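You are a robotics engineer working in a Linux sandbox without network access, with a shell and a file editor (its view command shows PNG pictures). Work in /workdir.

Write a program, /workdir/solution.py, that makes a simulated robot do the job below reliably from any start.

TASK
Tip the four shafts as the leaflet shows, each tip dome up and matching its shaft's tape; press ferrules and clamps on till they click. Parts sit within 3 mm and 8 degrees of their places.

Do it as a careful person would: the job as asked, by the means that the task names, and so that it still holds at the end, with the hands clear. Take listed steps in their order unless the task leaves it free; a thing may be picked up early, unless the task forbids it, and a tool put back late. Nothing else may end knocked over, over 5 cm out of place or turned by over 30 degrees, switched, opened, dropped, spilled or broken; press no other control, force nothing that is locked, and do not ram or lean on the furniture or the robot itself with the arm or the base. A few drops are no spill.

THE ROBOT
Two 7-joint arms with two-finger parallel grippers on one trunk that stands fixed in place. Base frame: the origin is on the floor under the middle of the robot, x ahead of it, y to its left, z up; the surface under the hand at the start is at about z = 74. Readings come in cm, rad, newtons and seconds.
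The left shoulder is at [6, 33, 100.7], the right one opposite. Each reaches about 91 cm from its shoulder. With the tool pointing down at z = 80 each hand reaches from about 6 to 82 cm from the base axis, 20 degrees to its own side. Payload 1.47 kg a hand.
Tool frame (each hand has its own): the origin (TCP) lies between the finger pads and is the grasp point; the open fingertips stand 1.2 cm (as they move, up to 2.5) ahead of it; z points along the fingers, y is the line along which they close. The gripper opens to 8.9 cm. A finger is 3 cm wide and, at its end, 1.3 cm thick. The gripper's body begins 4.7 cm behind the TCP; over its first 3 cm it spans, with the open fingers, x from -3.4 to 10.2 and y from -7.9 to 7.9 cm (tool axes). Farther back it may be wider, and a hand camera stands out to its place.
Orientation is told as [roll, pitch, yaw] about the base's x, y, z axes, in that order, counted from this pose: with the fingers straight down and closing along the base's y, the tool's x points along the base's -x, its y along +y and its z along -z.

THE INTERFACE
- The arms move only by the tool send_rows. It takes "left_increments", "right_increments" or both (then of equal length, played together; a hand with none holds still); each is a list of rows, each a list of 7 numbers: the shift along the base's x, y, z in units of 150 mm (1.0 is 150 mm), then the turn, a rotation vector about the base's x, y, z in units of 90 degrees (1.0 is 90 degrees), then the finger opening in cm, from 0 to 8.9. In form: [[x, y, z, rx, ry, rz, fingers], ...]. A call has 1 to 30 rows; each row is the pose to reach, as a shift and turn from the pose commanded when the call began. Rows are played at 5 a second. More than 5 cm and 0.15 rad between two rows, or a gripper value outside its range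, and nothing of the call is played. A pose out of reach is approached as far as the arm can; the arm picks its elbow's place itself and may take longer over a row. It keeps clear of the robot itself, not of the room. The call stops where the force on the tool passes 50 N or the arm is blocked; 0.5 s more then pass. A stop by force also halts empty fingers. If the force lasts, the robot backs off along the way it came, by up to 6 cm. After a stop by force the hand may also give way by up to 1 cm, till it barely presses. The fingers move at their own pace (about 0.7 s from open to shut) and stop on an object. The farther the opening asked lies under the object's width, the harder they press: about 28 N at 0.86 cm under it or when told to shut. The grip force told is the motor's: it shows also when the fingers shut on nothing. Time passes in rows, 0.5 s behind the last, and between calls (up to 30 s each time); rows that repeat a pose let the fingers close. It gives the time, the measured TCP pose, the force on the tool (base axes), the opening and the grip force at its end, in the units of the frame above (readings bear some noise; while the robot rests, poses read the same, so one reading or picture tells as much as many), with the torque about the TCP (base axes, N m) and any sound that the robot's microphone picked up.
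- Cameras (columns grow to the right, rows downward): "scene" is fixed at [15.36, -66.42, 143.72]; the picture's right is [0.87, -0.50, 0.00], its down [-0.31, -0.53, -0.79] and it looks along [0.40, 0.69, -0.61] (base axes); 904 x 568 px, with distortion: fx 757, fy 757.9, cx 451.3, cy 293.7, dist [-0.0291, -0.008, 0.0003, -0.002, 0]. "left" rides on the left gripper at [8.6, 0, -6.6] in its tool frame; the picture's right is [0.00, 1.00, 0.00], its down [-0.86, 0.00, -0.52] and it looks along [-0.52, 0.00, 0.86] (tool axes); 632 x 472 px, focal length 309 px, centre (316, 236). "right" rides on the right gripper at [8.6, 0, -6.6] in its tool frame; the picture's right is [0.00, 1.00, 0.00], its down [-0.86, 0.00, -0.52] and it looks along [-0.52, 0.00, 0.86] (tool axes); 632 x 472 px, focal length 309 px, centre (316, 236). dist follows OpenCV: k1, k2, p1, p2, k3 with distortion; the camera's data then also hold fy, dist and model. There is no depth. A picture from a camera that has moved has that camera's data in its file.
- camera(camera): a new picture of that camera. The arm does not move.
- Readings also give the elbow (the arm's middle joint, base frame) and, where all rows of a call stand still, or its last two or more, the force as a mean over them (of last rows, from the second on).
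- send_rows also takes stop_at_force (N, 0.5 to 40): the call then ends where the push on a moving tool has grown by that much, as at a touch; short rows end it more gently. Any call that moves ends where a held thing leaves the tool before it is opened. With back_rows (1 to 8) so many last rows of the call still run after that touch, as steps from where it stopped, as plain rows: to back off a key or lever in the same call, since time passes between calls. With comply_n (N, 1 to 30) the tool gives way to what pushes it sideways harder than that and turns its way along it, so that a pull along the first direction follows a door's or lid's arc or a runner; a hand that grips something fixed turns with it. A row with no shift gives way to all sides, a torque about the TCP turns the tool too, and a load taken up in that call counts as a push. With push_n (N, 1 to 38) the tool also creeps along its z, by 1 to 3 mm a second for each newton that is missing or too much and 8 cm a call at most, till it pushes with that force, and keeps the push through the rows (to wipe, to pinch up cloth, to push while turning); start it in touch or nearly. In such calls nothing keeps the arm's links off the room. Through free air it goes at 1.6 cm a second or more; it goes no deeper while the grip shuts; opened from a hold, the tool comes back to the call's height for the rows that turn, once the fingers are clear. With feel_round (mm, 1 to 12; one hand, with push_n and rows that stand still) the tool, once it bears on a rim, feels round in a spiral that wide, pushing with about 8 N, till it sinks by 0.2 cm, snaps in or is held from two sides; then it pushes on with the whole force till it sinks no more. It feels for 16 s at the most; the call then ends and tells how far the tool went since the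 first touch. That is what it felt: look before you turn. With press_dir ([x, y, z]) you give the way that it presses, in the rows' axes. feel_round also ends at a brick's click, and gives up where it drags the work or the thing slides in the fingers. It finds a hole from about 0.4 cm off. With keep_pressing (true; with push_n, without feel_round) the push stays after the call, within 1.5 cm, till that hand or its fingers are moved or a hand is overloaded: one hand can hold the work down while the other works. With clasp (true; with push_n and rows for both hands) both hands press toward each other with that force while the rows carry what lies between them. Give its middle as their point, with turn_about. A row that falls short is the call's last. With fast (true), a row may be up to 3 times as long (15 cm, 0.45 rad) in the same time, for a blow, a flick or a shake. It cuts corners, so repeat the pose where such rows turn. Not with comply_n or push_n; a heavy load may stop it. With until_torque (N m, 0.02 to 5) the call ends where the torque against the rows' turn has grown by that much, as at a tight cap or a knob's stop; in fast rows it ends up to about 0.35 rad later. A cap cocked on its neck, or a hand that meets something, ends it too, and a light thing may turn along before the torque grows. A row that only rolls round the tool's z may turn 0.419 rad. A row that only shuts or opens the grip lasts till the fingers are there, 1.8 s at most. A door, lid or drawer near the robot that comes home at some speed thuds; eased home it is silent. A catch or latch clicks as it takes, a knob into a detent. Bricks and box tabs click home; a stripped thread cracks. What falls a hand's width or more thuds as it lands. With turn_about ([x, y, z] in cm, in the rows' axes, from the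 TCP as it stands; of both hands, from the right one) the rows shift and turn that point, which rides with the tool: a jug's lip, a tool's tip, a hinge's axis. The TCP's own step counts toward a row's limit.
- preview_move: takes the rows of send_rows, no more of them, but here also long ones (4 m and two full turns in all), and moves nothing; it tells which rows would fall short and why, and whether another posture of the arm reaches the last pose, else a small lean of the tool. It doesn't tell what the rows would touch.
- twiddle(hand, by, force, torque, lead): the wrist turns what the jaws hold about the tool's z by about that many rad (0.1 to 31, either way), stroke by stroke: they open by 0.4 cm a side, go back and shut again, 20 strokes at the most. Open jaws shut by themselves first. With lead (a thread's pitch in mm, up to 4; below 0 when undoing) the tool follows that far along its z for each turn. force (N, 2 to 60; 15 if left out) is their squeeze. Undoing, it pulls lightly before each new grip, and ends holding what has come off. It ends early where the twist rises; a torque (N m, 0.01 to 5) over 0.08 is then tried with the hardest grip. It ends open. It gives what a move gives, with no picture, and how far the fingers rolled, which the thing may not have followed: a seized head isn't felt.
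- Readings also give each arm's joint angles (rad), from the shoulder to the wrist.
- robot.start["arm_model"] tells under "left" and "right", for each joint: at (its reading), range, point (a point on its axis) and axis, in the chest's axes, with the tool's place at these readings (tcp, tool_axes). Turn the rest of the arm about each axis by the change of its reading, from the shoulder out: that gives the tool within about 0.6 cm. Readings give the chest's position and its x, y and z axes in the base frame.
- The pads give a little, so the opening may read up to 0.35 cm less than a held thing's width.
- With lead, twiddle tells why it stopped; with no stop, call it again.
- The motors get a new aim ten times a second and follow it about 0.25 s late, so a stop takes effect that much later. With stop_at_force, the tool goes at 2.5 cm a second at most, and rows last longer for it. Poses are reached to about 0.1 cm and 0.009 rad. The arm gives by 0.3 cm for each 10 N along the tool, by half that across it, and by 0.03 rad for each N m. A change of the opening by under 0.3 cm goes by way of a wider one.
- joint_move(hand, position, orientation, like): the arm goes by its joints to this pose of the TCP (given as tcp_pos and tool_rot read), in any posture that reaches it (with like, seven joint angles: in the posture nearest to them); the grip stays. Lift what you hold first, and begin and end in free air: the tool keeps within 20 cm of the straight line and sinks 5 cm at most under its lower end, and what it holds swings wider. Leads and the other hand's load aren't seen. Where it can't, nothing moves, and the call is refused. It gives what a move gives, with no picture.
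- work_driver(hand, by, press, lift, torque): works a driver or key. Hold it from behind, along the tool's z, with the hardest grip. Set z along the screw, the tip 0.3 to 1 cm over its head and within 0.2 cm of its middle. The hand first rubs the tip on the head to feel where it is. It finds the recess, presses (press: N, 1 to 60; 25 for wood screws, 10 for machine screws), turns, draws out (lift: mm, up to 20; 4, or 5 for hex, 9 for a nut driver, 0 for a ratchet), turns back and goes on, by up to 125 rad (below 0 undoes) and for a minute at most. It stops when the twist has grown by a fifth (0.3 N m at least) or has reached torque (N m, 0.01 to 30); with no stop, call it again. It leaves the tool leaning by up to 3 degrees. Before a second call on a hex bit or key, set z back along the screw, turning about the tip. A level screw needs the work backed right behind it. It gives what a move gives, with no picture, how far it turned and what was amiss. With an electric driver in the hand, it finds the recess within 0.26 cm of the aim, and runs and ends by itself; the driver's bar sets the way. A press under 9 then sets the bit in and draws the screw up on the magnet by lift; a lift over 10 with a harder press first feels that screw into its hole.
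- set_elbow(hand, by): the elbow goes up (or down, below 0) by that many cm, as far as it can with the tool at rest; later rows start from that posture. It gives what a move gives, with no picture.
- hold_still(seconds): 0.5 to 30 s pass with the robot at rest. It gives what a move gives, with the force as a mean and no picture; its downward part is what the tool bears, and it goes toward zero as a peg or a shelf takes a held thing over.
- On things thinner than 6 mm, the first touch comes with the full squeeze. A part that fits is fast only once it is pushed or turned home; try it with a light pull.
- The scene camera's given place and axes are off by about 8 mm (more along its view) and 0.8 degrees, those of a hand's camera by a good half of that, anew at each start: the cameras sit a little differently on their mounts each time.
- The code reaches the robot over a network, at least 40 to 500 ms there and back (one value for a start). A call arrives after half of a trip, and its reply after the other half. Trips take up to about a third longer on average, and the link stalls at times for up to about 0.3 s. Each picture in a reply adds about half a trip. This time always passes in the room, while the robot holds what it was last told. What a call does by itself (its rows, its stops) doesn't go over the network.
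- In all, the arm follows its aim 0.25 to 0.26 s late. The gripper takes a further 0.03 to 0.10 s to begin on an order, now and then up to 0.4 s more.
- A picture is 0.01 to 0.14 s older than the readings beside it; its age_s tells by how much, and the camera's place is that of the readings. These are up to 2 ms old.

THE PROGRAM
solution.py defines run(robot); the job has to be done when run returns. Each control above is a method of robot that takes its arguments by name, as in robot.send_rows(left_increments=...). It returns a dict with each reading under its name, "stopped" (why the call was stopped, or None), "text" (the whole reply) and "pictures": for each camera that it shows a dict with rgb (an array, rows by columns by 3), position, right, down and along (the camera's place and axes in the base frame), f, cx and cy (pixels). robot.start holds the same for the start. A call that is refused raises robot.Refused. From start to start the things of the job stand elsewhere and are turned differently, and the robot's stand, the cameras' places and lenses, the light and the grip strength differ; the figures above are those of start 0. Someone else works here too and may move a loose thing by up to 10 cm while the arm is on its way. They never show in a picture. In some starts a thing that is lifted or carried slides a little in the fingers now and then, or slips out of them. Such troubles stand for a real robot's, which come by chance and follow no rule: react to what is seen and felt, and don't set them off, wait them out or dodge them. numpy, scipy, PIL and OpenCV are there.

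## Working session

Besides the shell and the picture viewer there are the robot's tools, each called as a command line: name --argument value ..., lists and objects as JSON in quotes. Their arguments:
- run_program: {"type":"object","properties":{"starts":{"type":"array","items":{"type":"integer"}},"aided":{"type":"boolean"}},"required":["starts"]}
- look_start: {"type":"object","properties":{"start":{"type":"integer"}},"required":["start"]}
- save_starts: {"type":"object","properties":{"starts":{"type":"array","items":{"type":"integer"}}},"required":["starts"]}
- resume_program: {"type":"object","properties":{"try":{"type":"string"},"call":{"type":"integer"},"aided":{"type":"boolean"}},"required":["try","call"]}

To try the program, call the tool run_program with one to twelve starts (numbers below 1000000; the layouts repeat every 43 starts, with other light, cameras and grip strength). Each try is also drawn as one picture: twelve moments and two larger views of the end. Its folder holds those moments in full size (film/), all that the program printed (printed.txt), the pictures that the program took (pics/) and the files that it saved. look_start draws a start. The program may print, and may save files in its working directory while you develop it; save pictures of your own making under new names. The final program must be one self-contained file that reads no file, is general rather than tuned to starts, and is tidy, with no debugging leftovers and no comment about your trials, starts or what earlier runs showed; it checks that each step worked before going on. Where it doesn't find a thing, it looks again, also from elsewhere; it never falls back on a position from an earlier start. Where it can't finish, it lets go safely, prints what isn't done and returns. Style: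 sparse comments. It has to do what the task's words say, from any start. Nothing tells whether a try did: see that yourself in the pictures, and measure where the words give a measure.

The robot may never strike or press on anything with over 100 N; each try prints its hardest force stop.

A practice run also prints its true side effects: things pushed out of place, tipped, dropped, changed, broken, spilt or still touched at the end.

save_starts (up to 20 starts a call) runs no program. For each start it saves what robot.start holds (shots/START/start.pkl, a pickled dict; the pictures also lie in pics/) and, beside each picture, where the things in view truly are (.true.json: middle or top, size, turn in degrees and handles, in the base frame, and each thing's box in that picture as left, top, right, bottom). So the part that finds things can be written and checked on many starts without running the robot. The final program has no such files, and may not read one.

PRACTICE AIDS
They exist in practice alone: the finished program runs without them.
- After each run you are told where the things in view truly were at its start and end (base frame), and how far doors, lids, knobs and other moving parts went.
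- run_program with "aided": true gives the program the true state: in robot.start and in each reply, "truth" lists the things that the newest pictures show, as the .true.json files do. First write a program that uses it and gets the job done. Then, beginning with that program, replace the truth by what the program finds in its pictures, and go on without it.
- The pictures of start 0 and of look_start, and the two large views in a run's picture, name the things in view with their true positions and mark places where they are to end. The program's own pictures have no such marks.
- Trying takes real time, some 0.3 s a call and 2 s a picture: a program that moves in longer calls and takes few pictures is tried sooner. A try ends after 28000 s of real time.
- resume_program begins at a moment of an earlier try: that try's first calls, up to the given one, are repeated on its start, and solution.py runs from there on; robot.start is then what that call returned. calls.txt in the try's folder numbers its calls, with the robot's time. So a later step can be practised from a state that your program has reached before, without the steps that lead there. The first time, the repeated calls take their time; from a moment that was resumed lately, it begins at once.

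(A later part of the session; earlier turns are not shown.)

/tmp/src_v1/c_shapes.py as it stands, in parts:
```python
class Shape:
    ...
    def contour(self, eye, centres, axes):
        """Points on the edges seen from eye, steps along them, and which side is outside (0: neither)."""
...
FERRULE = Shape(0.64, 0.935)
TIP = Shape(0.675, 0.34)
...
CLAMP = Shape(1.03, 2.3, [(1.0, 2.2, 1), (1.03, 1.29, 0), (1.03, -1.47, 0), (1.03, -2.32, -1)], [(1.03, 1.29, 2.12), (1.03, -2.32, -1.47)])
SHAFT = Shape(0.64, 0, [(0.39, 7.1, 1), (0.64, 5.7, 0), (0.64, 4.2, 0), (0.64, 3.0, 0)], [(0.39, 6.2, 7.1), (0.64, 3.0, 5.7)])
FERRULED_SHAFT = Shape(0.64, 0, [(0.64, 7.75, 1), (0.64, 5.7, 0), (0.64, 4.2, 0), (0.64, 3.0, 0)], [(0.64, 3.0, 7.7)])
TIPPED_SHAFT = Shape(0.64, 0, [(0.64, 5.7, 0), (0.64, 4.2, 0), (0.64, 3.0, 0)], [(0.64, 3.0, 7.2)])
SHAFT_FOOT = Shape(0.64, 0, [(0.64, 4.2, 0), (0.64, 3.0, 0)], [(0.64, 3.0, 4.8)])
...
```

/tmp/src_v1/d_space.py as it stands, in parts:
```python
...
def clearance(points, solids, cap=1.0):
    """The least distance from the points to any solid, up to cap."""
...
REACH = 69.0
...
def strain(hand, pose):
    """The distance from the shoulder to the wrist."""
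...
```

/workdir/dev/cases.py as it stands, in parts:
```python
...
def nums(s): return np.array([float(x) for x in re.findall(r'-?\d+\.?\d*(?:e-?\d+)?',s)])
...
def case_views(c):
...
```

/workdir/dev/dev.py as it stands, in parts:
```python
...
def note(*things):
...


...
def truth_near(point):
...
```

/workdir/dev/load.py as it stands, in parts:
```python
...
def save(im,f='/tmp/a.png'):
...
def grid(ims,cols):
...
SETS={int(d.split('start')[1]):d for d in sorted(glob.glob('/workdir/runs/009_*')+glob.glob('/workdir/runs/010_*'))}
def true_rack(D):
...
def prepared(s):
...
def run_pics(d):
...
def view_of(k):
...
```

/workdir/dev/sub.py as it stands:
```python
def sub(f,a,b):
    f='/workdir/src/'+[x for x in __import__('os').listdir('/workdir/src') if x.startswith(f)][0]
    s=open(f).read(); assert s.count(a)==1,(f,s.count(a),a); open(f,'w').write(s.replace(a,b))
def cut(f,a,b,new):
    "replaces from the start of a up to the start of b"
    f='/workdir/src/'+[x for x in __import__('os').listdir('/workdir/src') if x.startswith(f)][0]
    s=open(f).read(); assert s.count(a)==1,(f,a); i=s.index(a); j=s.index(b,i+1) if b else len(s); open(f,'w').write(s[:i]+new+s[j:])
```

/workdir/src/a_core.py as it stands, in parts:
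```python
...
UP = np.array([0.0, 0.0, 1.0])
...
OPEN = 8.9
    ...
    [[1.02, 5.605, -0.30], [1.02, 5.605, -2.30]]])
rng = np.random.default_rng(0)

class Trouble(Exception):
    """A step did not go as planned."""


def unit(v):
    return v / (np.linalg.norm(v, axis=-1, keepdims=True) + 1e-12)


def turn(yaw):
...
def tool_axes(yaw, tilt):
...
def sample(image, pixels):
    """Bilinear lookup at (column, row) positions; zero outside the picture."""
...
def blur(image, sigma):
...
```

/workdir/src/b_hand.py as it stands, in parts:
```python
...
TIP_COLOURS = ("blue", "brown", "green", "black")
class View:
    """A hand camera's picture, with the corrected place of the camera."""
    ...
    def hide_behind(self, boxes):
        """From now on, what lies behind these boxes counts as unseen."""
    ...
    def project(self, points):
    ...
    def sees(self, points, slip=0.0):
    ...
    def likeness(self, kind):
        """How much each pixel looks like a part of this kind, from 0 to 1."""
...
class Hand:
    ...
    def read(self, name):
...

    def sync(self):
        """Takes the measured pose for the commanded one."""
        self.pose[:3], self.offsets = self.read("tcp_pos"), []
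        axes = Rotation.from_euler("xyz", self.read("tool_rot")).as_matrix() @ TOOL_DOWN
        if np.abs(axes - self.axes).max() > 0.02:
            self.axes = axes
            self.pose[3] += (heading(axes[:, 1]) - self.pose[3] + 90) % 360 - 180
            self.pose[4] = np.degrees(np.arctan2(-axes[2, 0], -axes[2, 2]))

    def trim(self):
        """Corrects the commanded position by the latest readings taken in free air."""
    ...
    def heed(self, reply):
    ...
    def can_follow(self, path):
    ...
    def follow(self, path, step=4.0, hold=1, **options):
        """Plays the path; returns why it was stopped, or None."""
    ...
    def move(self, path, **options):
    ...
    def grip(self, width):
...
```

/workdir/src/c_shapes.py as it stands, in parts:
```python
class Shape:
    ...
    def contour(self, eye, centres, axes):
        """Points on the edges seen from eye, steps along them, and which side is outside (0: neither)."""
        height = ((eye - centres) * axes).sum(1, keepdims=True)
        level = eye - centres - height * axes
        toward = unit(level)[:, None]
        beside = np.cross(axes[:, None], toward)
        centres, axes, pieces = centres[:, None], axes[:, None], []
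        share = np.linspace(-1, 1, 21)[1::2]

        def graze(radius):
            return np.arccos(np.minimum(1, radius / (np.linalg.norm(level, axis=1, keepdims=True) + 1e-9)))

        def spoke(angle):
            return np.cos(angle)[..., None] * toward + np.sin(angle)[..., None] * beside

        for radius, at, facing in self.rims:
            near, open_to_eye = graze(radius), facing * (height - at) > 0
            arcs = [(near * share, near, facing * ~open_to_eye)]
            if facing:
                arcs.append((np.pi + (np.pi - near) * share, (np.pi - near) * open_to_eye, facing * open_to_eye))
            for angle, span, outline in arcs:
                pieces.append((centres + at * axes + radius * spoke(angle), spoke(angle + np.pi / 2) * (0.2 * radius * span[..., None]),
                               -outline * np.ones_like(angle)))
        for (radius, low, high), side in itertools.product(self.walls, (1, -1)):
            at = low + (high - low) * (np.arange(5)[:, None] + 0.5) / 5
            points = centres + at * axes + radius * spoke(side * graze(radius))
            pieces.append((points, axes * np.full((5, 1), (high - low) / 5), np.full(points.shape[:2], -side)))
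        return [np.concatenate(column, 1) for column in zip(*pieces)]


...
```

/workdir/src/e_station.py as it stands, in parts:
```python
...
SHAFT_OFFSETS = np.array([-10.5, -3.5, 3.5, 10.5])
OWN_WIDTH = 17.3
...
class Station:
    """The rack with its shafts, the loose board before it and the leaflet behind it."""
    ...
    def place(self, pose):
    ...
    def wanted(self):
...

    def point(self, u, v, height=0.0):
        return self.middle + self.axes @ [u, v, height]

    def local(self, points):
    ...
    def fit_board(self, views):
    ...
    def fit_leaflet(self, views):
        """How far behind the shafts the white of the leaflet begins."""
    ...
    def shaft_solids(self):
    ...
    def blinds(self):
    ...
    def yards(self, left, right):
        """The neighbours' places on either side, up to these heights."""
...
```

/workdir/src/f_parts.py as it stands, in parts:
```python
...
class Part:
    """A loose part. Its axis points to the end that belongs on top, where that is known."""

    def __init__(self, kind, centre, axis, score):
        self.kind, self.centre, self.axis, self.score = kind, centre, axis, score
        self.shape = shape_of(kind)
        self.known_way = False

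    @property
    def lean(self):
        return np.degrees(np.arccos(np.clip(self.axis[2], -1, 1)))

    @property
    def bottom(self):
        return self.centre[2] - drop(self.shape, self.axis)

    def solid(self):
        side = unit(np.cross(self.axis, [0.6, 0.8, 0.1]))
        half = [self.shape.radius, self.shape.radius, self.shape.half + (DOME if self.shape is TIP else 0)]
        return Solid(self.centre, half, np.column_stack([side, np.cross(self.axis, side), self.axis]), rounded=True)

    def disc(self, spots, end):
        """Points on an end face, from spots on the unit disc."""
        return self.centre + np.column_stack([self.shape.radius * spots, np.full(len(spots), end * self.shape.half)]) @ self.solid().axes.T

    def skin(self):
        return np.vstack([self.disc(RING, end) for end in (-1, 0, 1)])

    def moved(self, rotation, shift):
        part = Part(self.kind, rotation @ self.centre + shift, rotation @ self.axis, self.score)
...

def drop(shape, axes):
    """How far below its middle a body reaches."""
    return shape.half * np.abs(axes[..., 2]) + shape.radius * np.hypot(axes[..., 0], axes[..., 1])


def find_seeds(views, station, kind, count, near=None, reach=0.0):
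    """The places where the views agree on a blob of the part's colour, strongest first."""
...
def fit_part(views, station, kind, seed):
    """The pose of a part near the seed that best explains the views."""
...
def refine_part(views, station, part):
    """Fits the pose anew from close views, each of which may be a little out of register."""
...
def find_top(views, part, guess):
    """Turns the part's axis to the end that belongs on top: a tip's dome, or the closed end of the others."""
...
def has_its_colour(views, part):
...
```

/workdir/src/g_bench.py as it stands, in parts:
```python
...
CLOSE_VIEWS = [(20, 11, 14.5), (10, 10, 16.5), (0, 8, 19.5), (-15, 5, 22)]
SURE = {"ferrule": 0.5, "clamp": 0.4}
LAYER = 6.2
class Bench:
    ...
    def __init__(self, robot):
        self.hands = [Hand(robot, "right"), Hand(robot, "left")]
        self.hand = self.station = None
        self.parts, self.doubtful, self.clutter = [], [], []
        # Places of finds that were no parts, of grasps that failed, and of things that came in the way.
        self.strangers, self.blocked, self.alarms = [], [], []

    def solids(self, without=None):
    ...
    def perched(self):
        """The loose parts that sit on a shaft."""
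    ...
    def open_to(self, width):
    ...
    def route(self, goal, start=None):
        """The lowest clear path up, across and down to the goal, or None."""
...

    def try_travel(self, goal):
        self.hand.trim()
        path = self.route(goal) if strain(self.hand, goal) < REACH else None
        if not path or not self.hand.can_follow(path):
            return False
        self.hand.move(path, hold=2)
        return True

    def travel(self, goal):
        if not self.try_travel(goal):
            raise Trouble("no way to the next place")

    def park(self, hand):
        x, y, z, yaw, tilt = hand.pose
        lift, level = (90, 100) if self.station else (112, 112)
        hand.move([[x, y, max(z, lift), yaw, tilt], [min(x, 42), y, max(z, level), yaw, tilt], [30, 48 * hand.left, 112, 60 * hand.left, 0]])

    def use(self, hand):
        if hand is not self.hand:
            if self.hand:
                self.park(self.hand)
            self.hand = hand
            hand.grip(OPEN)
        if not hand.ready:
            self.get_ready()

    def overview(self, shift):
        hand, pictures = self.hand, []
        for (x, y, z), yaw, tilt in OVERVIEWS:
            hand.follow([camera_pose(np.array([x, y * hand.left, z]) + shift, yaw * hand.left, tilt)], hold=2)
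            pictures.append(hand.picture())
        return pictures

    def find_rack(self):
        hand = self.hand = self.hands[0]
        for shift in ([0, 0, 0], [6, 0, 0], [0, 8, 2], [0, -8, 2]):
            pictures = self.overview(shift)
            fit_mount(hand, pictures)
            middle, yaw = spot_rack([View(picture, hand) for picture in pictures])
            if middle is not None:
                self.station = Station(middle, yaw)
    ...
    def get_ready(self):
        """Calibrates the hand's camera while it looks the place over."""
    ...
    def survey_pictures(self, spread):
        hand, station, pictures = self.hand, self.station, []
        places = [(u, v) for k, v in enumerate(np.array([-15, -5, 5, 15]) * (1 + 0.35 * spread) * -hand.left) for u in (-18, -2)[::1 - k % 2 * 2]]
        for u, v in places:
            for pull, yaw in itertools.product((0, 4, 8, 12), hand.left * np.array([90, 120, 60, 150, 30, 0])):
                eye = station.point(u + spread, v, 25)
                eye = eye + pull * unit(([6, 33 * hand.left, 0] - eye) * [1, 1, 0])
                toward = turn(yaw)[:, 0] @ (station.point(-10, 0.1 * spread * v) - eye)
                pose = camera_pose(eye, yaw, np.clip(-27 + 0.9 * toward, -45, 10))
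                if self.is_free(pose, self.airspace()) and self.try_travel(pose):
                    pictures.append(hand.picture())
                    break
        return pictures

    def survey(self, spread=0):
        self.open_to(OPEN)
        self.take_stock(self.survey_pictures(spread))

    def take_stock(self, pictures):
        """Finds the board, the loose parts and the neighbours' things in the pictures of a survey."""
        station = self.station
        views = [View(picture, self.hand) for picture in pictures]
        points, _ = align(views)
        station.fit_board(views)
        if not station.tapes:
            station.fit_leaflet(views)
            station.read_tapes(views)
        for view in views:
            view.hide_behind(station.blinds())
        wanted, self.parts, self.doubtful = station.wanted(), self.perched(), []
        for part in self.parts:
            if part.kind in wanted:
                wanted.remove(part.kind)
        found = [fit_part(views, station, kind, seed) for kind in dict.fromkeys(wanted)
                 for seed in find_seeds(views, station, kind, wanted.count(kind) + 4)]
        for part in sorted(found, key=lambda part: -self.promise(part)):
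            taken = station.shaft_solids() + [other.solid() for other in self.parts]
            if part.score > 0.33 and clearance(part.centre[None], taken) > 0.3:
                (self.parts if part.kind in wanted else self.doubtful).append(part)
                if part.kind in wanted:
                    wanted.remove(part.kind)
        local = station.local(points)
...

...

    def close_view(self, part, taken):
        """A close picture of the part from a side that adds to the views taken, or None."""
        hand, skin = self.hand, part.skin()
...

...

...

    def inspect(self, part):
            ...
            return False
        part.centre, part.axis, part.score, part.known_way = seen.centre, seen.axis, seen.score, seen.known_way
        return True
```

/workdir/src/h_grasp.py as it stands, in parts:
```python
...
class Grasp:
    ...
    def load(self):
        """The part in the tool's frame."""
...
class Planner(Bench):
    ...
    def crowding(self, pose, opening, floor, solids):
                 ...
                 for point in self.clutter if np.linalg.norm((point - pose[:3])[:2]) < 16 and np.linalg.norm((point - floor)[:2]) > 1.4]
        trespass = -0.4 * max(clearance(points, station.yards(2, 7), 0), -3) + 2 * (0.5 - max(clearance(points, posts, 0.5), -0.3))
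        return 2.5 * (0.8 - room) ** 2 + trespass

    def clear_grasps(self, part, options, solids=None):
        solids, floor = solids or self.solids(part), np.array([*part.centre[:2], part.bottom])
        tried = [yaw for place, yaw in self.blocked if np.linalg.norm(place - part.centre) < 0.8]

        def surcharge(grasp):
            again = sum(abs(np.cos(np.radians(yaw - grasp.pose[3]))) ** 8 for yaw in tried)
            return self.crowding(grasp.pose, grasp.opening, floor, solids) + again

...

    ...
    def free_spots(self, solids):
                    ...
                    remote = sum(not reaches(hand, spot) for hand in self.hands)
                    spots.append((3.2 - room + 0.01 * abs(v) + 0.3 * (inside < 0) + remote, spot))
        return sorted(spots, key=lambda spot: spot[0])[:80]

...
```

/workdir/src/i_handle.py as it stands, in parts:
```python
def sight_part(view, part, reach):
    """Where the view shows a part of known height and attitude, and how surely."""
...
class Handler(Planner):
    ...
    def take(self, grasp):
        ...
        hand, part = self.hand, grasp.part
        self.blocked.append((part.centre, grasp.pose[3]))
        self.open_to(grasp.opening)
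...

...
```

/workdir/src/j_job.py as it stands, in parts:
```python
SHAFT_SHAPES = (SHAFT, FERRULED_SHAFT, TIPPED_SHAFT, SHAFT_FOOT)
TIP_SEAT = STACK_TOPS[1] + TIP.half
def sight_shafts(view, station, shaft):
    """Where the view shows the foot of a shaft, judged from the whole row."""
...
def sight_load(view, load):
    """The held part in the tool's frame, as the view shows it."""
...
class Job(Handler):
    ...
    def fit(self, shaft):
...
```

View /tmp/a.png

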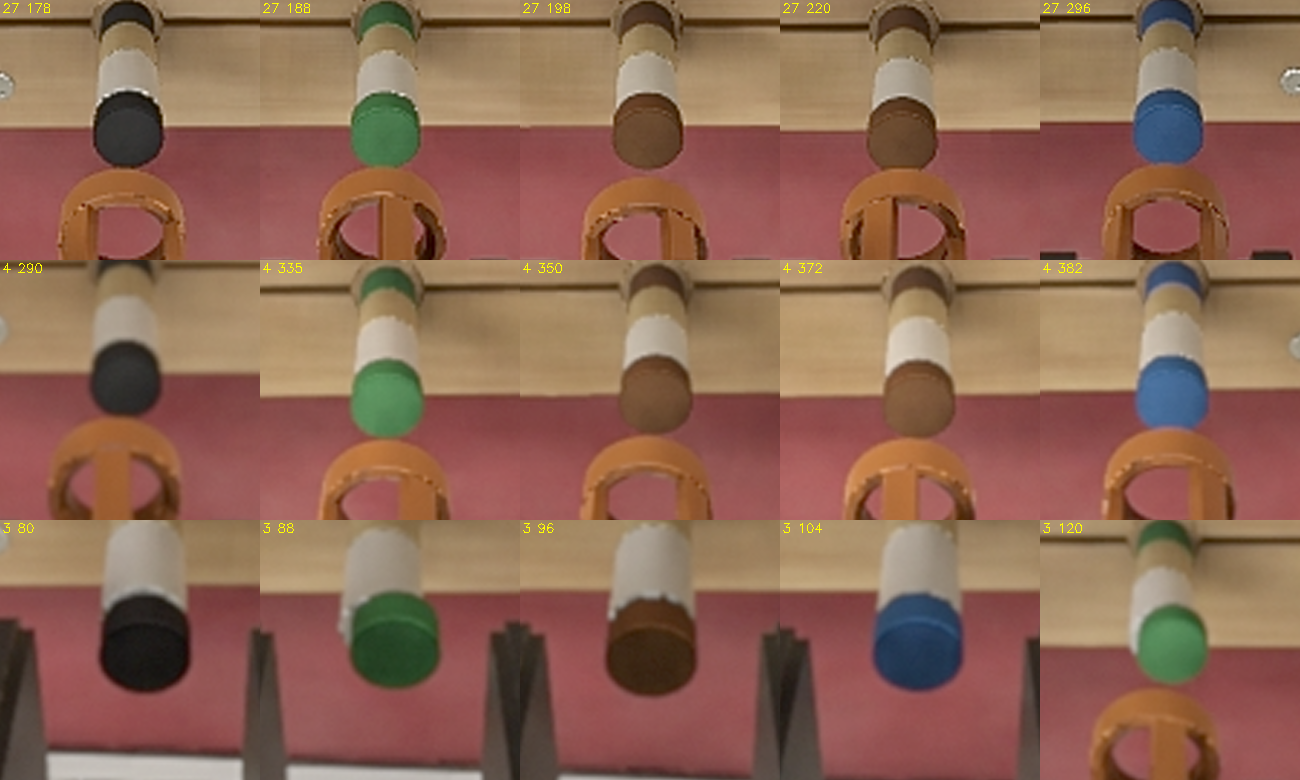

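```bash
cd /workdir; cp -r src /tmp/src_v2; cat > /tmp/t3.py <<'P'
exec(open('/workdir/dev/load.py').read()); exec(open('/workdir/dev/cases.py').read())
import os
if not os.path.exists('/tmp/T.pkl'):
    T=[]
    def slim(v):
        v.rgb=v.rgb.astype(np.float16); v.slope=None; v.likenesses={}; v.depth=None; v.clear=v.clear.astype(np.uint8); return v
    for s in SETS:
        D=prepared(s); st=Station(D['O'],0); st.fit_board(D['survey'])
        for t in D['parts']:
            if len(t['close'])>=3 and (t['kind'] in TIP_COLOURS or t['tilt']>3):
                T.append(dict(name=f"{s} {t['kind']}",kind=t['kind'],views=[slim(v) for v in t['close'][:3]],st=st,centre=np.array(t['centre']),tilt=t['tilt']))
    for c in pickle.load(open('/tmp/I.pkl','rb')):
        if c['kind'] in TIP_COLOURS or c['tilt']>3:
            vs,st=case_views(c); T.append(dict(name=f"{c['run']} {c['ids'][0]} {c['kind']}",kind=c['kind'],views=[slim(v) for v in vs],st=st,centre=c['centre'],tilt=c['tilt']))
    pickle.dump(T,open('/tmp/T.pkl','wb'))
T=pickle.load(open('/tmp/T.pkl','rb')); print(len(T),[(t['name'],t['tilt']) for t in T if t['tilt']>3])
P
time OMP_NUM_THREADS=1 python3 /tmp/t3.py; rm -f /tmp/C.pkl /tmp/P.pkl
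```

```text
120 [('17 black', 180), ('27 green', 90), ('27 black', 42), ('27 ferrule', 90), ('1 clamp', 39), ('11 black', 31), ('13 ferrule', 90), ('14 blue', 90), ('14 brown', 180), ('15 green', 27), ('19 clamp', 39), ('19 clamp', 90), ('2 blue', 40), ('23 blue', 180), ('23 ferrule', 90), ('28 black', 37), ('28 ferrule', 90), ('28 clamp', 90), ('3 clamp', 90), ('7 green', 180), ('8 ferrule', 90), ('8 clamp', 39), ('015_start27 40 ferrule', 90.0), ('015_start27 48 ferrule', 90.0), ('015_start27 60 ferrule', 90.0), ('015_start27 72 ferrule', 90.0), ('015_start27 84 ferrule', 90.0), ('015_start27 97 ferrule', 90.0), ('015_start27 110 ferrule', 90.0), ('015_start27 115 ferrule', 90.0), ('015_start27 126 black', 41.0), ('015_start27 139 green', 90.0), ('015_start3 157 clamp', 90.0), ('015_start4 188 green', 180.0), ('015_start4 193 green', 90.0), ('015_start4 198 green', 90.0), ('015_start4 203 green', 90.0), ('015_start4 208 green', 90.0), ('015_start4 213 green', 90.0), ('015_start4 319 clamp', 39.0), ('015_start4 340 clamp', 39.0), ('015_start8 32 ferrule', 90.0), ('015_start8 46 ferrule', 90.0), ('015_start8 51 ferrule', 90.0), ('015_start8 151 clamp', 39.0)]
real	1m2.502s
user	0m59.309s
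sys	0m5.958s
```

```bash
cd /workdir; cat > /tmp/t4.py <<'P'
exec(open('/workdir/dev/load.py').read())
import copy
W=float(sys.argv[1]); OUT=float(sys.argv[2])
def match(self, contour, kind=None, slip=0.0):
    points, steps, outward = contour
    pixels = self.project(points)
    along = (self.project(points + 0.01 * steps) - pixels) * 100
    length = np.sqrt((along ** 2).sum(-1))
    across = along[..., ::-1] * [1, -1] / (length[..., None] + 1e-9)
    pixels = pixels + slip
    weight = length * self.sees(points, slip)
    slope = sample(self.slope[0], pixels) * across[..., :1] + sample(self.slope[1], pixels) * across[..., 1:]
    slope = np.sqrt((slope ** 2).sum(-1))
    value = np.sqrt(slope / (slope + 0.25))
    if kind:
        near, far = ([sample(self.likeness(kind), pixels + side * gap * across) for side in (-1, 1)] for gap in (1.3, 3.5))
        value += OUT * outward * (near[0] - near[1] + far[0] - far[1])
        if kind in TIP_COLOURS:
            value -= W * (outward == 0) * (1 - np.minimum(*near))
    return (value * weight).sum(-1), weight.sum(-1)
View.match=match
def fat(v,st):
    v=copy.copy(v); v.rgb=v.rgb.astype(np.float32); v.clear=v.clear.astype(np.float32); v.likenesses={}
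    sm=blur(v.rgb,.8); v.slope=[cv2.Sobel(sm,-1,*o)/8 for o in ((1,0),(0,1))]; v.depth=np.full(v.clear.shape,999,np.float32); v.hide_behind(st.blinds()); return v
T=pickle.load(open('/tmp/T.pkl','rb')); R=[]
for t in T:
    if t['kind'] not in TIP_COLOURS: continue
    vs=[fat(v,t['st']) for v in t['views']]
    p=refine_part(vs,t['st'],fit_part(vs,t['st'],t['kind'],t['centre']+.1*rng.standard_normal(3)))
    e=min(p.lean,180-p.lean)-min(t['tilt'],180-t['tilt']); R.append((abs(e),p.score,np.linalg.norm(p.centre-t['centre'])))
    if abs(e)>5 or 3<t['tilt']<170: print(t['name'],t['tilt'],round(e),round(p.score,2),p.centre-t['centre'])
print(np.percentile(R,[0,10,50,90,100],axis=0).T)
P
export OMP_NUM_THREADS=1; (python3 /tmp/t4.py 0 0.15 > /tmp/o1 & python3 /tmp/t4.py 0.3 0.15 > /tmp/o2; wait); paste /tmp/o1 /tmp/o2 | column -t -s$'\t'
```

```text
bash: column: command not found
```

```bash
cd /workdir; cat /tmp/o1; echo; cat /tmp/o2
```

```text
27 green 90 0 0.56 [-0.06  0.04  0.02]
27 black 42 -3 0.58 [-0.05 -0.07 -0.15]
11 black 31 -3 0.56 [-0.07 -0.02 -0.09]
14 blue 90 -1 0.47 [ 0.05 -0.02 -0.05]
15 green 27 -3 0.58 [ 0.09 -0.03 -0.19]
2 blue 40 -35 0.48 [-0.13 -0.   -0.32]
28 black 37 -2 0.55 [ 0.04  0.04 -0.04]
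8 green 0 8 0.45 [-0.1   0.02  0.13]
015_start27 126 black 41.0 -1 0.54 [-0.04 -0.06  0.  ]
015_start27 139 green 90.0 -3 0.54 [ 0.06 -0.05 -0.05]
015_start4 193 green 90.0 -69 0.48 [ 0.05  0.09 -0.04]
015_start4 198 green 90.0 -56 0.52 [0.26 0.07 0.01]
015_start4 203 green 90.0 -59 0.48 [ 0.23  0.16 -0.09]
015_start4 208 green 90.0 -1 0.59 [0.06 0.02 0.03]
015_start4 213 green 90.0 0 0.47 [0.16 0.11 0.07]
[[ 0.07  0.46  1.14  3.3  69.31]
 [ 0.39  0.47  0.55  0.63  0.67]
 [ 0.02  0.07  0.12  0.19  0.35]]

17 brown 0 5 0.47 [-0.02  0.07 -0.07]
17 green 0 5 0.57 [-0.03  0.05 -0.05]
27 green 90 0 0.55 [-0.05  0.05  0.03]
27 black 42 -3 0.57 [-0.08 -0.04 -0.15]
11 black 31 -3 0.54 [-0.06 -0.08 -0.11]
14 blue 90 -2 0.45 [ 0.06 -0.01 -0.07]
15 green 27 -4 0.56 [ 0.08 -0.04 -0.21]
2 blue 40 -4 0.45 [-0.06  0.01 -0.18]
23 brown 0 5 0.36 [-0.02 -0.05 -0.09]
28 black 37 -2 0.53 [ 0.04  0.04 -0.05]
7 brown 0 5 0.41 [-0.04  0.02 -0.07]
8 black 0 6 0.52 [-0.02 -0.06 -0.08]
015_start27 126 black 41.0 -1 0.52 [-0.04 -0.06 -0.  ]
015_start27 139 green 90.0 -1 0.51 [ 0.05 -0.12 -0.08]
015_start3 89 brown 0.0 5 0.42 [-0.01  0.1  -0.08]
015_start4 193 green 90.0 -62 0.51 [0.05 0.1  0.  ]
015_start4 198 green 90.0 -56 0.5 [0.25 0.06 0.02]
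015_start4 203 green 90.0 -59 0.49 [ 0.2   0.16 -0.09]
015_start4 208 green 90.0 -1 0.57 [0.05 0.02 0.04]
015_start4 213 green 90.0 0 0.46 [0.15 0.11 0.07]
[[ 0.09  0.47  1.71  4.83 61.87]
 [ 0.36  0.44  0.53  0.61  0.64]
 [ 0.02  0.08  0.12  0.2   0.27]]
```

```bash
cd /workdir; cat > /tmp/t1.py <<'P'
exec(open('/workdir/dev/load.py').read())
K=run_pics('/workdir/runs/015_start4')
st=Station(np.array([54.29,-.09,74]),0); st.board=np.array([41.3,.08,74,0])
ims=[]
vs=[view_of(K[i]) for i in (198,199,200)]
for c,a in (([35.56,14.46,74.73],[-.56,.01,.83]),([35.5,14.46,74.78],[1,-.02,-.01])):
  for v in vs:
    c=np.array(c); a=unit(np.array(a)); P,T,o=TIP.contour(v.eye,c[None],a[None])
    val=[v.match((P[:,i:i+1],T[:,i:i+1],o[:,i:i+1]),'green') for i in range(P.shape[1])]
    m=v.project(c); k=210/2/28
    for src in (v.rgb,np.dstack([v.likeness('green')]*3)*.6):
        im=cv2.warpAffine((np.clip(src,0,1)**.7*255).astype(np.uint8),np.array([[k,0,105-k*m[0]],[0,k,105-k*m[1]]]),(210,210),flags=cv2.INTER_CUBIC)
        for q,(b,w),oo in zip((v.project(P[0])-m)*k+105,val,o[0]):
            if w[0]>.01: cv2.putText(im,str(int(b[0]/w[0]*10)),tuple(np.round(q+[-3,3]).astype(int)),0,.35,(255,255,0) if oo else (0,255,255))
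        ims.append(im)
save(grid(ims,6))
P
python3 /tmp/t1.py
```

```text
(no output)
```

View /tmp/a.png

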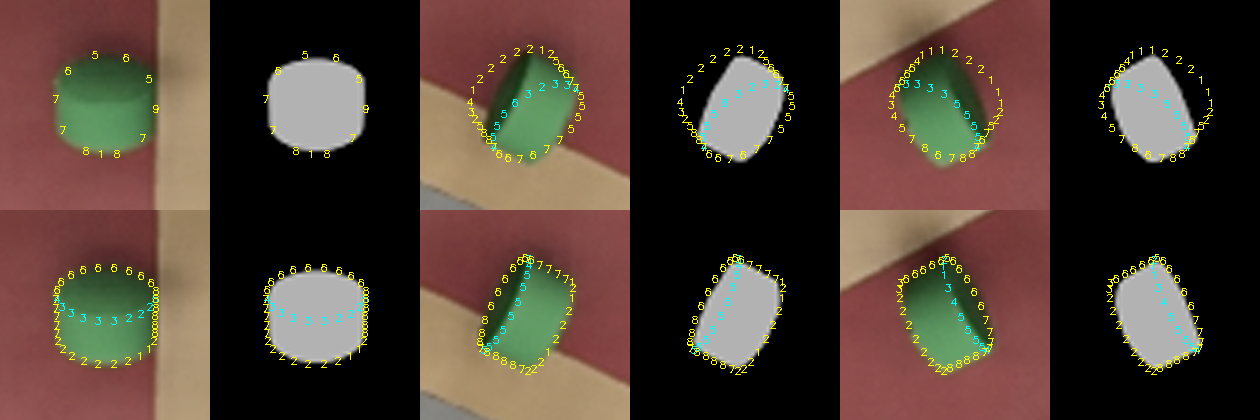

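```bash
cd /workdir; python3 - <<'P'
exec(open('dev/sub.py').read())
sub('c_',"arcs = [(near * share, near, facing * ~open_to_eye)]","arcs = [(near * share, near, -facing * ~open_to_eye)]")
P
export OMP_NUM_THREADS=1; (python3 /tmp/t4.py 0 0.15 > /tmp/o1 & python3 /tmp/t4.py 0.3 0.15 > /tmp/o2; wait); cat /tmp/o1; echo; cat /tmp/o2
```

```text
27 green 90 -1 0.71 [-0.05  0.05  0.01]
27 black 42 -2 0.69 [-0.08 -0.06 -0.19]
11 black 31 -1 0.67 [-0.08 -0.07 -0.09]
14 blue 90 -2 0.6 [ 0.06 -0.04 -0.09]
15 green 27 -3 0.73 [ 0.06 -0.05 -0.21]
2 blue 40 -1 0.57 [-0.05 -0.01 -0.17]
28 black 37 0 0.66 [ 0.04  0.05 -0.05]
015_start27 126 black 41.0 0 0.65 [-0.04 -0.07  0.01]
015_start27 139 green 90.0 -1 0.68 [ 0.06 -0.08 -0.06]
015_start27 207 brown 0.0 6 0.7 [ 0.02 -0.08 -0.  ]
015_start4 193 green 90.0 -1 0.62 [0.07 0.07 0.05]
015_start4 198 green 90.0 -1 0.64 [0.21 0.06 0.07]
015_start4 203 green 90.0 0 0.61 [ 0.2   0.22 -0.04]
015_start4 208 green 90.0 0 0.73 [ 0.06  0.02 -0.02]
015_start4 213 green 90.0 0 0.61 [0.15 0.1  0.03]
015_start4 234 blue 0.0 6 0.64 [ 0.04 -0.02  0.02]
[[0.06 0.45 1.21 2.68 6.02]
 [0.46 0.56 0.67 0.74 0.79]
 [0.03 0.08 0.13 0.19 0.3 ]]

27 green 90 -1 0.7 [-0.05  0.05  0.  ]
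27 black 42 -2 0.68 [-0.08 -0.05 -0.2 ]
11 black 31 -1 0.65 [-0.08 -0.08 -0.07]
14 blue 90 -2 0.58 [ 0.06 -0.04 -0.09]
15 green 27 -2 0.71 [ 0.06 -0.05 -0.21]
2 blue 40 -2 0.55 [-0.05  0.03 -0.19]
28 black 37 0 0.64 [ 0.04  0.02 -0.08]
015_start27 126 black 41.0 -1 0.64 [-0.02 -0.09  0.  ]
015_start27 139 green 90.0 -1 0.66 [ 0.06 -0.07 -0.06]
015_start27 207 brown 0.0 6 0.68 [ 0.   -0.07 -0.  ]
015_start4 193 green 90.0 -1 0.6 [0.09 0.08 0.06]
015_start4 198 green 90.0 -1 0.63 [0.22 0.07 0.06]
015_start4 203 green 90.0 0 0.6 [ 0.19  0.21 -0.05]
015_start4 208 green 90.0 0 0.71 [ 0.05  0.03 -0.01]
015_start4 213 green 90.0 0 0.6 [0.15 0.11 0.02]
[[0.02 0.44 1.48 3.   5.9 ]
 [0.42 0.53 0.64 0.72 0.76]
 [0.04 0.08 0.13 0.19 0.29]]
```

```bash
cd /workdir; cat > /tmp/t5.py <<'P'
exec(open('/workdir/dev/load.py').read()); exec(open('/workdir/dev/cases.py').read())
R={}
for s in list(SETS)[int(sys.argv[1])::2]:
    D=prepared(s); st=Station(D['O'],0); vs=D['survey']; st.fit_board(vs); st.fit_leaflet(vs)
    for v in vs: v.hide_behind(st.blinds())
    for kind in ('ferrule','clamp')+TIP_COLOURS:
        T=[t for t in D['parts'] if t['kind']==kind]; got=set()
        for seed in find_seeds(vs,st,kind,(4 if kind in('ferrule','clamp') else 1)+4):
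            p=fit_part(vs,st,kind,seed); d=[np.linalg.norm(p.centre-t['centre']) for t in T]
            if d and min(d)<.7: got.add(np.argmin(d)); cls='true'
            elif d and min(d)<2.5: cls='near'
            elif clearance(p.centre[None],st.shaft_solids())<=.3: continue
            else: cls='abroad' if abs(st.local(p.centre)[1])>OWN_WIDTH else 'home'
            R.setdefault((kind,cls),[]).append(round(p.score,2))
            if cls=='home' and p.score>.4: print('false',s,kind,st.local(p.centre),round(p.score,2))
        for i,t in enumerate(T):
            if i not in got: print('missed',s,kind,t['centre'],t['tilt'])
    for t in D['parts']:
        if len(t['close'])>=3 and t['kind'] in('ferrule','clamp'):
            c=t['close'][:3]
            for v in c: v.hide_behind(st.blinds())
            p=refine_part(c,st,fit_part(c,st,t['kind'],np.array(t['centre'])+.1*rng.standard_normal(3)))
            R.setdefault((t['kind'],'close'),[]).append(round(p.score,2)); e=min(p.lean,180-p.lean)-min(t['tilt'],180-t['tilt'])
            R.setdefault((t['kind'],'err'),[]).append(round(np.linalg.norm(p.centre-t['centre']),2))
            if abs(e)>4: print('lean',s,t['kind'],t['tilt'],e,p.score)
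pickle.dump(R,open(f'/tmp/r{sys.argv[1]}.pkl','wb'))
P
export OMP_NUM_THREADS=1; time (python3 /tmp/t5.py 0 & python3 /tmp/t5.py 1; wait); python3 - <<'P'
import pickle,numpy as np
A,B=[pickle.load(open(f'/tmp/r{i}.pkl','rb')) for i in (0,1)]
for k in sorted(set(A)|set(B)):
    x=np.sort(A.get(k,[])+B.get(k,[])); print(k,len(x),x[:4],np.median(x),x[-4:])
P
```

```text
false 13 blue [-19.17   8.08   5.31] 0.43
false 13 brown [-3.61 12.67  2.31] 0.41
false 13 brown [-13.82  -5.09   0.7 ] 0.41
false 15 brown [-5.08 -5.91  4.55] 0.45
false 2 clamp [-10.93  15.7   -0.02] 0.41
false 28 brown [-5.48  6.06  5.27] 0.41
false 28 green [-22.21  -7.45   5.89] 0.43
lean 28 ferrule 0 60.7871255074526 0.1631656373807684
false 7 blue [-10.49  -9.68   5.56] 0.42
false 27 green [-19.22   7.36   5.34] 0.44
false 11 brown [-13.9    1.15   0.85] 0.41
false 19 blue [-21.28   7.86   7.18] 0.41
false 19 brown [-3.66  4.31  2.45] 0.5
false 19 brown [-3.61 12.67  2.37] 0.41
false 23 brown [-12.18   3.82   0.57] 0.41
false 3 clamp [ -6.5  -12.26   5.18] 0.42
false 3 brown [-13.37  -0.86   0.95] 0.44
false 3 brown [-3.56 12.64  2.4 ] 0.4
('black', 'abroad') 56 [0.31 0.39 0.41 0.41] 0.48 [0.62 0.63 0.63 0.66]
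('black', 'true') 14 [0.57 0.6  0.62 0.66] 0.6799999999999999 [0.74 0.77 0.78 0.82]
('blue', 'home') 31 [0. 0. 0. 0.] 0.32 [0.4  0.41 0.42 0.43]
('blue', 'near') 2 [0.38 0.39] 0.385 [0.38 0.39]
('blue', 'true') 24 [0.53 0.6  0.62 0.62] 0.725 [0.79 0.82 0.82 0.82]
('brown', 'abroad') 32 [0.22 0.29 0.3  0.31] 0.35 [0.42 0.42 0.43 0.44]
('brown', 'home') 24 [0.33 0.33 0.34 0.35] 0.38 [0.41 0.44 0.45 0.5 ]
('brown', 'true') 14 [0.56 0.56 0.57 0.58] 0.595 [0.7  0.75 0.78 0.78]
('clamp', 'close') 11 [0.46 0.51 0.52 0.53] 0.56 [0.57 0.57 0.58 0.58]
('clamp', 'err') 11 [0.06 0.08 0.13 0.13] 0.15 [0.17 0.2  0.2  0.22]
('clamp', 'home') 6 [0.33 0.35 0.39 0.39] 0.39 [0.39 0.39 0.41 0.42]
('clamp', 'near') 14 [0.27 0.4  0.4  0.41] 0.43 [0.47 0.47 0.48 0.48]
('clamp', 'true') 92 [0.47 0.48 0.5  0.53] 0.58 [0.63 0.64 0.64 0.64]
('ferrule', 'abroad') 52 [0.35 0.36 0.36 0.39] 0.52 [0.61 0.63 0.63 0.67]
('ferrule', 'close') 27 [0.16 0.3  0.51 0.52] 0.66 [0.71 0.72 0.73 0.74]
('ferrule', 'err') 27 [0.02 0.03 0.03 0.03] 0.08 [0.15 0.18 0.19 0.74]
('ferrule', 'true') 60 [0.6  0.61 0.64 0.64] 0.73 [0.84 0.84 0.85 0.85]
('green', 'home') 36 [0. 0. 0. 0.] 0.32 [0.39 0.4  0.43 0.44]
('green', 'true') 27 [0.66 0.66 0.67 0.67] 0.73 [0.78 0.78 0.78 0.79]
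real	5m23.694s
user	10m28.919s
sys	0m5.522s
```

```bash
cd /workdir; cat > /tmp/t6.py <<'P'
exec(open('/workdir/dev/load.py').read()); exec(open('/workdir/dev/cases.py').read())
if sys.argv[1]=='old': exec(open('/tmp/src_v2/c_shapes.py').read()); SHAFT_SHAPES = (SHAFT, FERRULED_SHAFT, TIPPED_SHAFT, SHAFT_FOOT)
R={}
def near(k,p):
    T=[t for t in k['truth'] if t['name'].endswith(("cue tip","ferrule","tip clamp"))]
    return min(T,key=lambda t:np.linalg.norm(t['centre']-p))
for s in (3,4,8,27):
    d=f'/workdir/runs/015_start{s}'; K=run_pics(d); last=None
    for l in open(d+'/log.txt'):
        if l.startswith('    [pic'): i=int(l.split()[1][:-1])
        if l.startswith('ready'): b=re.findall(r'\[[^\]]*\]',l); st=Station(nums(b[2]),0); st.board=nums(b[3]); O=true_rack(dict(rack=[0,st.middle]))
        if l.startswith('stock'): st.tapes=eval(re.findall(r'\[[^\]]*\]',l)[0]); st.board=nums(re.findall(r'\[[^\]]*\]',l)[1])
        if l.startswith('====='): stack,shaft=map(int,l.split()[1:3]); st.stacks=[stack+(k<shaft) for k in range(4)]
        m=re.match(r'inspect \d (\w+) (\[.*?\]) (\[.*?\])',l)
        if m: last=Part(m[1],nums(m[2]),unit(nums(m[3])),0)
        if l.startswith('hover'):
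            v=view_of(K[i]); v.hide_behind(st.blinds()); p=last.moved(np.eye(3),0)
            if p.lean<10: p.axis=UP
            t=near(K[i],p.centre)
            if np.linalg.norm(t['centre']-p.centre)<1:
                c,sc=sight_part(v,p,.3); R.setdefault('hover '+('tip' if p.shape is TIP else p.kind),[]).append([*((c-t['centre'])@turn(K[i]['pose'][3])),sc])
                c,sc=sight_part(v,p.moved(np.eye(3),[2.5,2,0]),.3); R.setdefault('hover wrong',[]).append([0,0,0,sc])
        if l.startswith('  load'):
            v=view_of(K[i]); load=sight_load(v,Part(*K[i]['load'],0)); held=load.moved(v.tool,v.tcp); v.hide_behind([held.solid()])
            foot=sight_shafts(v,st,shaft); t=near(K[i],held.centre)
            R.setdefault('load '+('tip' if load.shape is TIP else load.kind),[]).append([*(held.centre-t['centre']-(foot-O-[0,SHAFT_OFFSETS[shaft],0])),load.score])
        if l.startswith('  tip on shaft'):
            v=view_of(K[i]); 
            if K[i]['load']: v.hide_behind([Part(*K[i]['load'],0).moved(v.tool,v.tcp).solid()])
            seat=sight_shafts(v,st,shaft)+TIP_SEAT*UP; t=near(K[i],seat); err=np.array(t['centre'])-O-[0,SHAFT_OFFSETS[shaft],TIP_SEAT]
            for mask in (1,0):
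                if not mask: v.depth[:]=999
                c,sc=sight_part(v,Part(st.tapes[shaft],seat,UP,0),.6); R.setdefault(f'seat held={bool(K[i]["load"])} mask={mask}',[]).append([*(c-seat-err),sc])
for k,x in sorted(R.items()):
    x=np.array(x); print(sys.argv[1],k,len(x),'mean',x.mean(0),'sd',x.std(0)[:3],'max',abs(x).max(0),'minscore',np.sort(x[:,3])[:3])
P
export OMP_NUM_THREADS=1; time (python3 /tmp/t6.py old >/tmp/o1 & python3 /tmp/t6.py new >/tmp/o2; wait); cat /tmp/o1 /tmp/o2
```

```text
old hover clamp 26 mean [-0.06 -0.01 -0.07  0.43] sd [0.11 0.1  0.05] max [0.3  0.27 0.15 0.53] minscore [0.28 0.33 0.34]
old hover ferrule 22 mean [-0.05 -0.03  0.02  0.44] sd [0.09 0.1  0.06] max [0.24 0.22 0.13 0.53] minscore [0.31 0.31 0.33]
old hover tip 37 mean [-0.03  0.02 -0.03  0.45] sd [0.13 0.11 0.06] max [0.33 0.28 0.13 0.6 ] minscore [0.33 0.34 0.34]
old hover wrong 85 mean [0.   0.   0.   0.16] sd [0. 0. 0.] max [0.   0.   0.   0.36] minscore [-0. -0. -0.]
old load clamp 51 mean [-0.04  0.03  0.03  0.36] sd [0.08 0.05 0.06] max [0.45 0.12 0.17 0.39] minscore [0.32 0.33 0.33]
old load ferrule 16 mean [-0.02  0.03  0.03  0.33] sd [0.06 0.04 0.06] max [0.17 0.09 0.15 0.37] minscore [0.28 0.29 0.3 ]
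old load tip 44 mean [-0.03  0.02 -0.08  0.37] sd [0.11 0.04 0.07] max [0.52 0.15 0.26 0.43] minscore [0.31 0.32 0.32]
old seat held=False mask=0 22 mean [-0.03  0.   -0.01  0.5 ] sd [0.04 0.02 0.  ] max [0.13 0.06 0.01 0.53] minscore [0.46 0.46 0.47]
old seat held=False mask=1 22 mean [-0.03  0.   -0.01  0.5 ] sd [0.04 0.02 0.  ] max [0.13 0.06 0.01 0.53] minscore [0.46 0.46 0.47]
old seat held=True mask=0 23 mean [-0.08  0.01 -0.01  0.47] sd [0.08 0.03 0.  ] max [0.4  0.08 0.01 0.51] minscore [0.43 0.43 0.44]
old seat held=True mask=1 23 mean [-0.19  0.01 -0.01  0.44] sd [0.12 0.03 0.  ] max [0.4  0.08 0.01 0.48] minscore [0.41 0.42 0.42]
new hover clamp 26 mean [-0.06 -0.01 -0.07  0.45] sd [0.11 0.1  0.05] max [0.3  0.27 0.15 0.53] minscore [0.28 0.34 0.35]
new hover ferrule 22 mean [-0.05 -0.03  0.02  0.46] sd [0.09 0.1  0.06] max [0.24 0.22 0.13 0.54] minscore [0.31 0.31 0.33]
new hover tip 37 mean [-0.01  0.02 -0.03  0.54] sd [0.13 0.11 0.06] max [0.32 0.28 0.13 0.69] minscore [0.35 0.41 0.41]
new hover wrong 85 mean [0.   0.   0.   0.16] sd [0. 0. 0.] max [0.   0.   0.   0.36] minscore [-0. -0. -0.]
new load clamp 51 mean [-0.04  0.02  0.03  0.46] sd [0.06 0.04 0.06] max [0.17 0.12 0.18 0.5 ] minscore [0.42 0.42 0.43]
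new load ferrule 16 mean [-0.05  0.03  0.04  0.38] sd [0.05 0.04 0.07] max [0.15 0.09 0.22 0.42] minscore [0.32 0.33 0.35]
new load tip 44 mean [ 0.02  0.02 -0.09  0.49] sd [0.08 0.03 0.07] max [0.15 0.08 0.26 0.55] minscore [0.39 0.39 0.43]
new seat held=False mask=0 22 mean [-0.02  0.   -0.01  0.62] sd [0.04 0.02 0.  ] max [0.1  0.06 0.01 0.67] minscore [0.56 0.57 0.57]
new seat held=False mask=1 22 mean [-0.02  0.   -0.01  0.62] sd [0.04 0.02 0.  ] max [0.1  0.06 0.01 0.67] minscore [0.56 0.57 0.57]
new seat held=True mask=0 23 mean [-0.03  0.01 -0.01  0.58] sd [0.04 0.03 0.  ] max [0.15 0.08 0.01 0.64] minscore [0.51 0.53 0.53]
new seat held=True mask=1 23 mean [-0.02  0.01 -0.01  0.56] sd [0.03 0.03 0.  ] max [0.12 0.08 0.01 0.6 ] minscore [0.52 0.53 0.53]
real	2m24.193s
user	4m41.490s
sys	0m1.284s
```

```bash
cd /workdir; python3 - <<'P'
exec(open('dev/sub.py').read())
sub('a_','''    """A step did not go as planned."""
''','''    """A step did not go as planned."""


class OutOfReach(Trouble):
    """The hand in use cannot get where it is needed."""
''')
sub('a_','''rng = np''','''# Joint angles with the elbow out in front, from which the whole work place is in easy reach.
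EASY_POSTURE = [-0.6, 0.7, 1.3, 1.9, -0.5, 1.3, -0.6]
rng = np''')
sub('b_','''    def sync(self):''','''    @property
    def twisted(self):
        """Whether the arm has drifted into a posture in which its joints soon meet their ends."""
        swivel, lean, _, _, _, wrist, _ = self.read("joint angles")
        return wrist < 0 or swivel > 1.5 or (lean < 0 and swivel < -0.5)

    def untwist(self):
        """Goes by the joints from high above the table to the easy posture."""
        self.reading = self.heed(self.robot.joint_move(
            hand=self.side, position=[40, 10 * self.left, 106], orientation=[0, 0, self.left * np.pi / 2], like=EASY_POSTURE))
        self.pose[3], self.axes = 90 * self.left, np.eye(3)
        self.sync()

    def sync(self):''')
sub('g_','SURE = {"ferrule": 0.5, "clamp": 0.4}','# How well the pictures bear out a part that is plainly there.\nSURE = {FERRULE: 0.6, CLAMP: 0.48, TIP: 0.55}')
sub('g_','''        self.parts, self.doubtful, self.clutter = [], [], []
        # Places of finds that were no parts, of grasps that failed, and of things that came in the way.
        self.strangers, self.blocked, self.alarms = [], [], []
''','''        self.parts, self.clutter = [], []
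        # Finds that proved to be no parts, finds that are the neighbours', failed grasps, and things that came in the way.
        self.mistakes, self.foreign, self.blocked, self.alarms = [], [], [], []
''')
cut('g_','    def try_travel(','    def overview(','''    def try_travel(self, goal):
        self.hand.trim()
        path = self.route(goal) if strain(self.hand, goal) < REACH else None
        if not path or not self.hand.can_follow(path):
            return False
        self.hand.move(path, hold=2)
        return True

    def travel(self, goal):
        if not self.try_travel(goal):
            raise OutOfReach("no way to the next place")

    def withdraw(self, hand, level):
        """Goes up and back from the work as far as the arm allows."""
        x, y, z, yaw, tilt = hand.pose
        hand.follow([[x, y, max(z, level - 12), yaw, tilt], [min(x, 42), y, max(z, level), yaw, tilt]], hold=0)

    def untwist(self):
        """Brings a twisted arm back to the easy posture; says whether it was twisted."""
        twisted = self.hand.twisted
        if twisted:
            note("untwist", self.hand.read("joint angles"))  # DEV
            self.withdraw(self.hand, 104)
            self.hand.untwist()
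        return twisted

    def park(self, hand):
        if hand is self.hand:
            self.untwist()
        self.withdraw(hand, 102 if self.station else 112)
        hand.move([[30, 48 * hand.left, 112, 60 * hand.left, 0]])

    def use(self, hand):
        if hand is not self.hand:
            if self.hand:
                self.park(self.hand)
            self.hand = hand
            hand.grip(OPEN)
        if not hand.ready:
            self.get_ready()

''')
sub('g_','''        hand, station, pictures = self.hand, self.station, []
        places''','''        hand, station, pictures = self.hand, self.station, []
        self.untwist()
        places''')
cut('g_','        wanted, self.parts, self.doubtful = ','    def close_view(','''        wanted, known, self.parts = station.wanted(), self.parts, self.perched()
        for part in self.parts:
            if part.kind in wanted:
                wanted.remove(part.kind)
        found = [fit_part(views, station, kind, seed) for kind in dict.fromkeys(wanted)
                 for seed in find_seeds(views, station, kind, wanted.count(kind) + 4)]
        for part in sorted(found, key=lambda part: -part.score + SURE[part.shape] - 0.08 * among(part, known) + self.doubt(part)):
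            taken = station.shaft_solids() + [other.solid() for other in self.parts]
            if part.kind in wanted and self.is_credible(part) and clearance(part.centre[None], taken) > 0.3:
                self.parts.append(part)
                wanted.remove(part.kind)
        if not wanted and not any(station.is_abroad(part.centre) for part in self.parts):
            self.foreign += [part for part in found if station.is_abroad(part.centre)]
        local = station.local(points)
        raised = points[station.is_abroad(points) & (local[:, 2] > 0.5) & (local[:, 2] < 7) & (local[:, 0] < station.leaflet - 1)]
        self.clutter = [point for point in raised if (np.linalg.norm(raised - point, axis=1) < 0.8).sum() > 2]
        note("stock", station.tapes, station.leaflet, station.board, len(self.clutter), "missing", wanted, *[f"\\n   {p.kind} {p.centre} {p.lean:.0f} {p.score:.2f}" + "?" * (p not in self.parts) for p in self.parts + [p for p in found if p not in self.parts and p.score > 0.5]])  # DEV

    def doubt(self, part):
        return 0.3 * self.station.is_abroad(part.centre) + 0.12 * among(part, self.mistakes)

    def is_credible(self, part):
        """Whether a find may be one of the job's parts; in a neighbour's place it must be plain to see, and new there."""
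        if self.station.is_abroad(part.centre):
            return part.score > SURE[part.shape] + 0.03 and part.bottom < self.station.table + 1.5 and not among(part, self.foreign)
        return part.score > SURE[part.shape] - 0.13

''')
sub('f_','''def drop(shape''','''def among(part, others):
    """How many of the others are of the part's kind and at its place."""
    return sum(other.kind == part.kind and np.linalg.norm(other.centre - part.centre) < 1.2 for other in others)


def drop(shape''')
sub('e_','''    def point(self, u, v''','''    def is_abroad(self, points):
        return np.abs(self.local(points)[..., 1]) > OWN_WIDTH

    def point(self, u, v''')
cut('g_','        self.open_to(OPEN)\n        views, seen = [], part','        part.centre, part.axis, part.score, part.known_way','''        self.open_to(OPEN)
        views, seen, sure = [], part, SURE[part.shape]
        while len(views) < 5:
            self.untwist()
            view = self.close_view(seen, views)
            if not view:
                break
            views.append(view)
            if len(views) < 3:
                continue
            seeds = [seen.centre] + find_seeds(views, self.station, part.kind, 1, seen.centre, 2.2)
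            fits = [fit_part(views, self.station, part.kind, seed) for seed in seeds]
            seen = refine_part(views, self.station, max(fits, key=lambda fit: fit.score))
            find_top(views, seen, part.axis)
            note("inspect", len(views), seen.kind, seen.centre, seen.axis, round(seen.lean), round(seen.score, 2), seen.known_way, truth_near(seen.centre))  # DEV
            if seen.score < sure - 0.25 or (seen.score > sure - 0.05 and (seen.known_way or seen.shape is TIP)):
                break
        if seen is part:
            raise OutOfReach(f"no way to look at the {part.kind}")
        if not self.is_credible(seen) or not has_its_colour(views, seen):
            return False
''')
# grasps
sub('h_','''        trespass = -0.4 * max(clearance(points, station.yards(2, 7), 0), -3) + 2 * (0.5 - max(clearance(points, posts, 0.5), -0.3))
''','''        inroad = -clearance(points, station.yards(2, 7), 0)
        trespass = np.interp(inroad, [0, 0.2, 3], [0, 1.5, 3]) + 2 * (0.5 - max(clearance(points, posts, 0.5), -0.3))
''')
sub('h_','''        tried = [yaw for place, yaw in self.blocked if np.linalg.norm(place - part.centre) < 0.8]

        def surcharge(grasp):
            again = sum(abs(np.cos(np.radians(yaw - grasp.pose[3]))) ** 8 for yaw in tried)
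''','''        tried = [tool_axes(*failed.pose[3:]) for failed in self.blocked if among(part, [failed.part])]

        def surcharge(grasp):
            again = 2 * sum((axes * tool_axes(*grasp.pose[3:])).sum(0)[1:].prod() ** 8 for axes in tried)
''')
sub('i_','self.blocked.append((part.centre, grasp.pose[3]))','self.blocked.append(grasp)')
sub('h_','''                    spots.append((3.2 - room + 0.01 * abs(v) + 0.3 * (inside < 0) + remote, spot))''','''                    spots.append((3.2 - room + 0.03 * abs(v) + 0.05 * max(33 - spot[0], 0) + 0.3 * (inside < 0) + remote, spot))''')
P
grep -n "can_grip\|limit\|cost > 4\|< 4" src/*.py
```

```text
src/h_grasp.py:118:    def can_grip(self, part, solids, turning_only=False):
src/h_grasp.py:175:            if len(tried) > 8 or cost > 4:
src/h_grasp.py:181:                onward = (shun or self.can_grip(laid, solids, True)) and self.way_to(pose, grasp.pose)
src/h_grasp.py:195:            if found is None and -2.8 < u < 0.3 and abs(v) < 2.8 and self.can_grip(part, self.solids(part)):
src/i_handle.py:86:            if any(np.linalg.norm(laid.centre - spot) < 4 for spot in occupied) or not self.try_travel(self.above(pose)):
src/i_handle.py:131:        if self.can_grip(part, self.solids(part)):
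src/i_handle.py:135:        if not self.can_grip(part, fixed) and part.bottom < self.station.table + 0.5:
src/i_handle.py:142:        helpful = [other for other in near if self.can_grip(part, fixed + [third.solid() for third in near if third is not other])]
```

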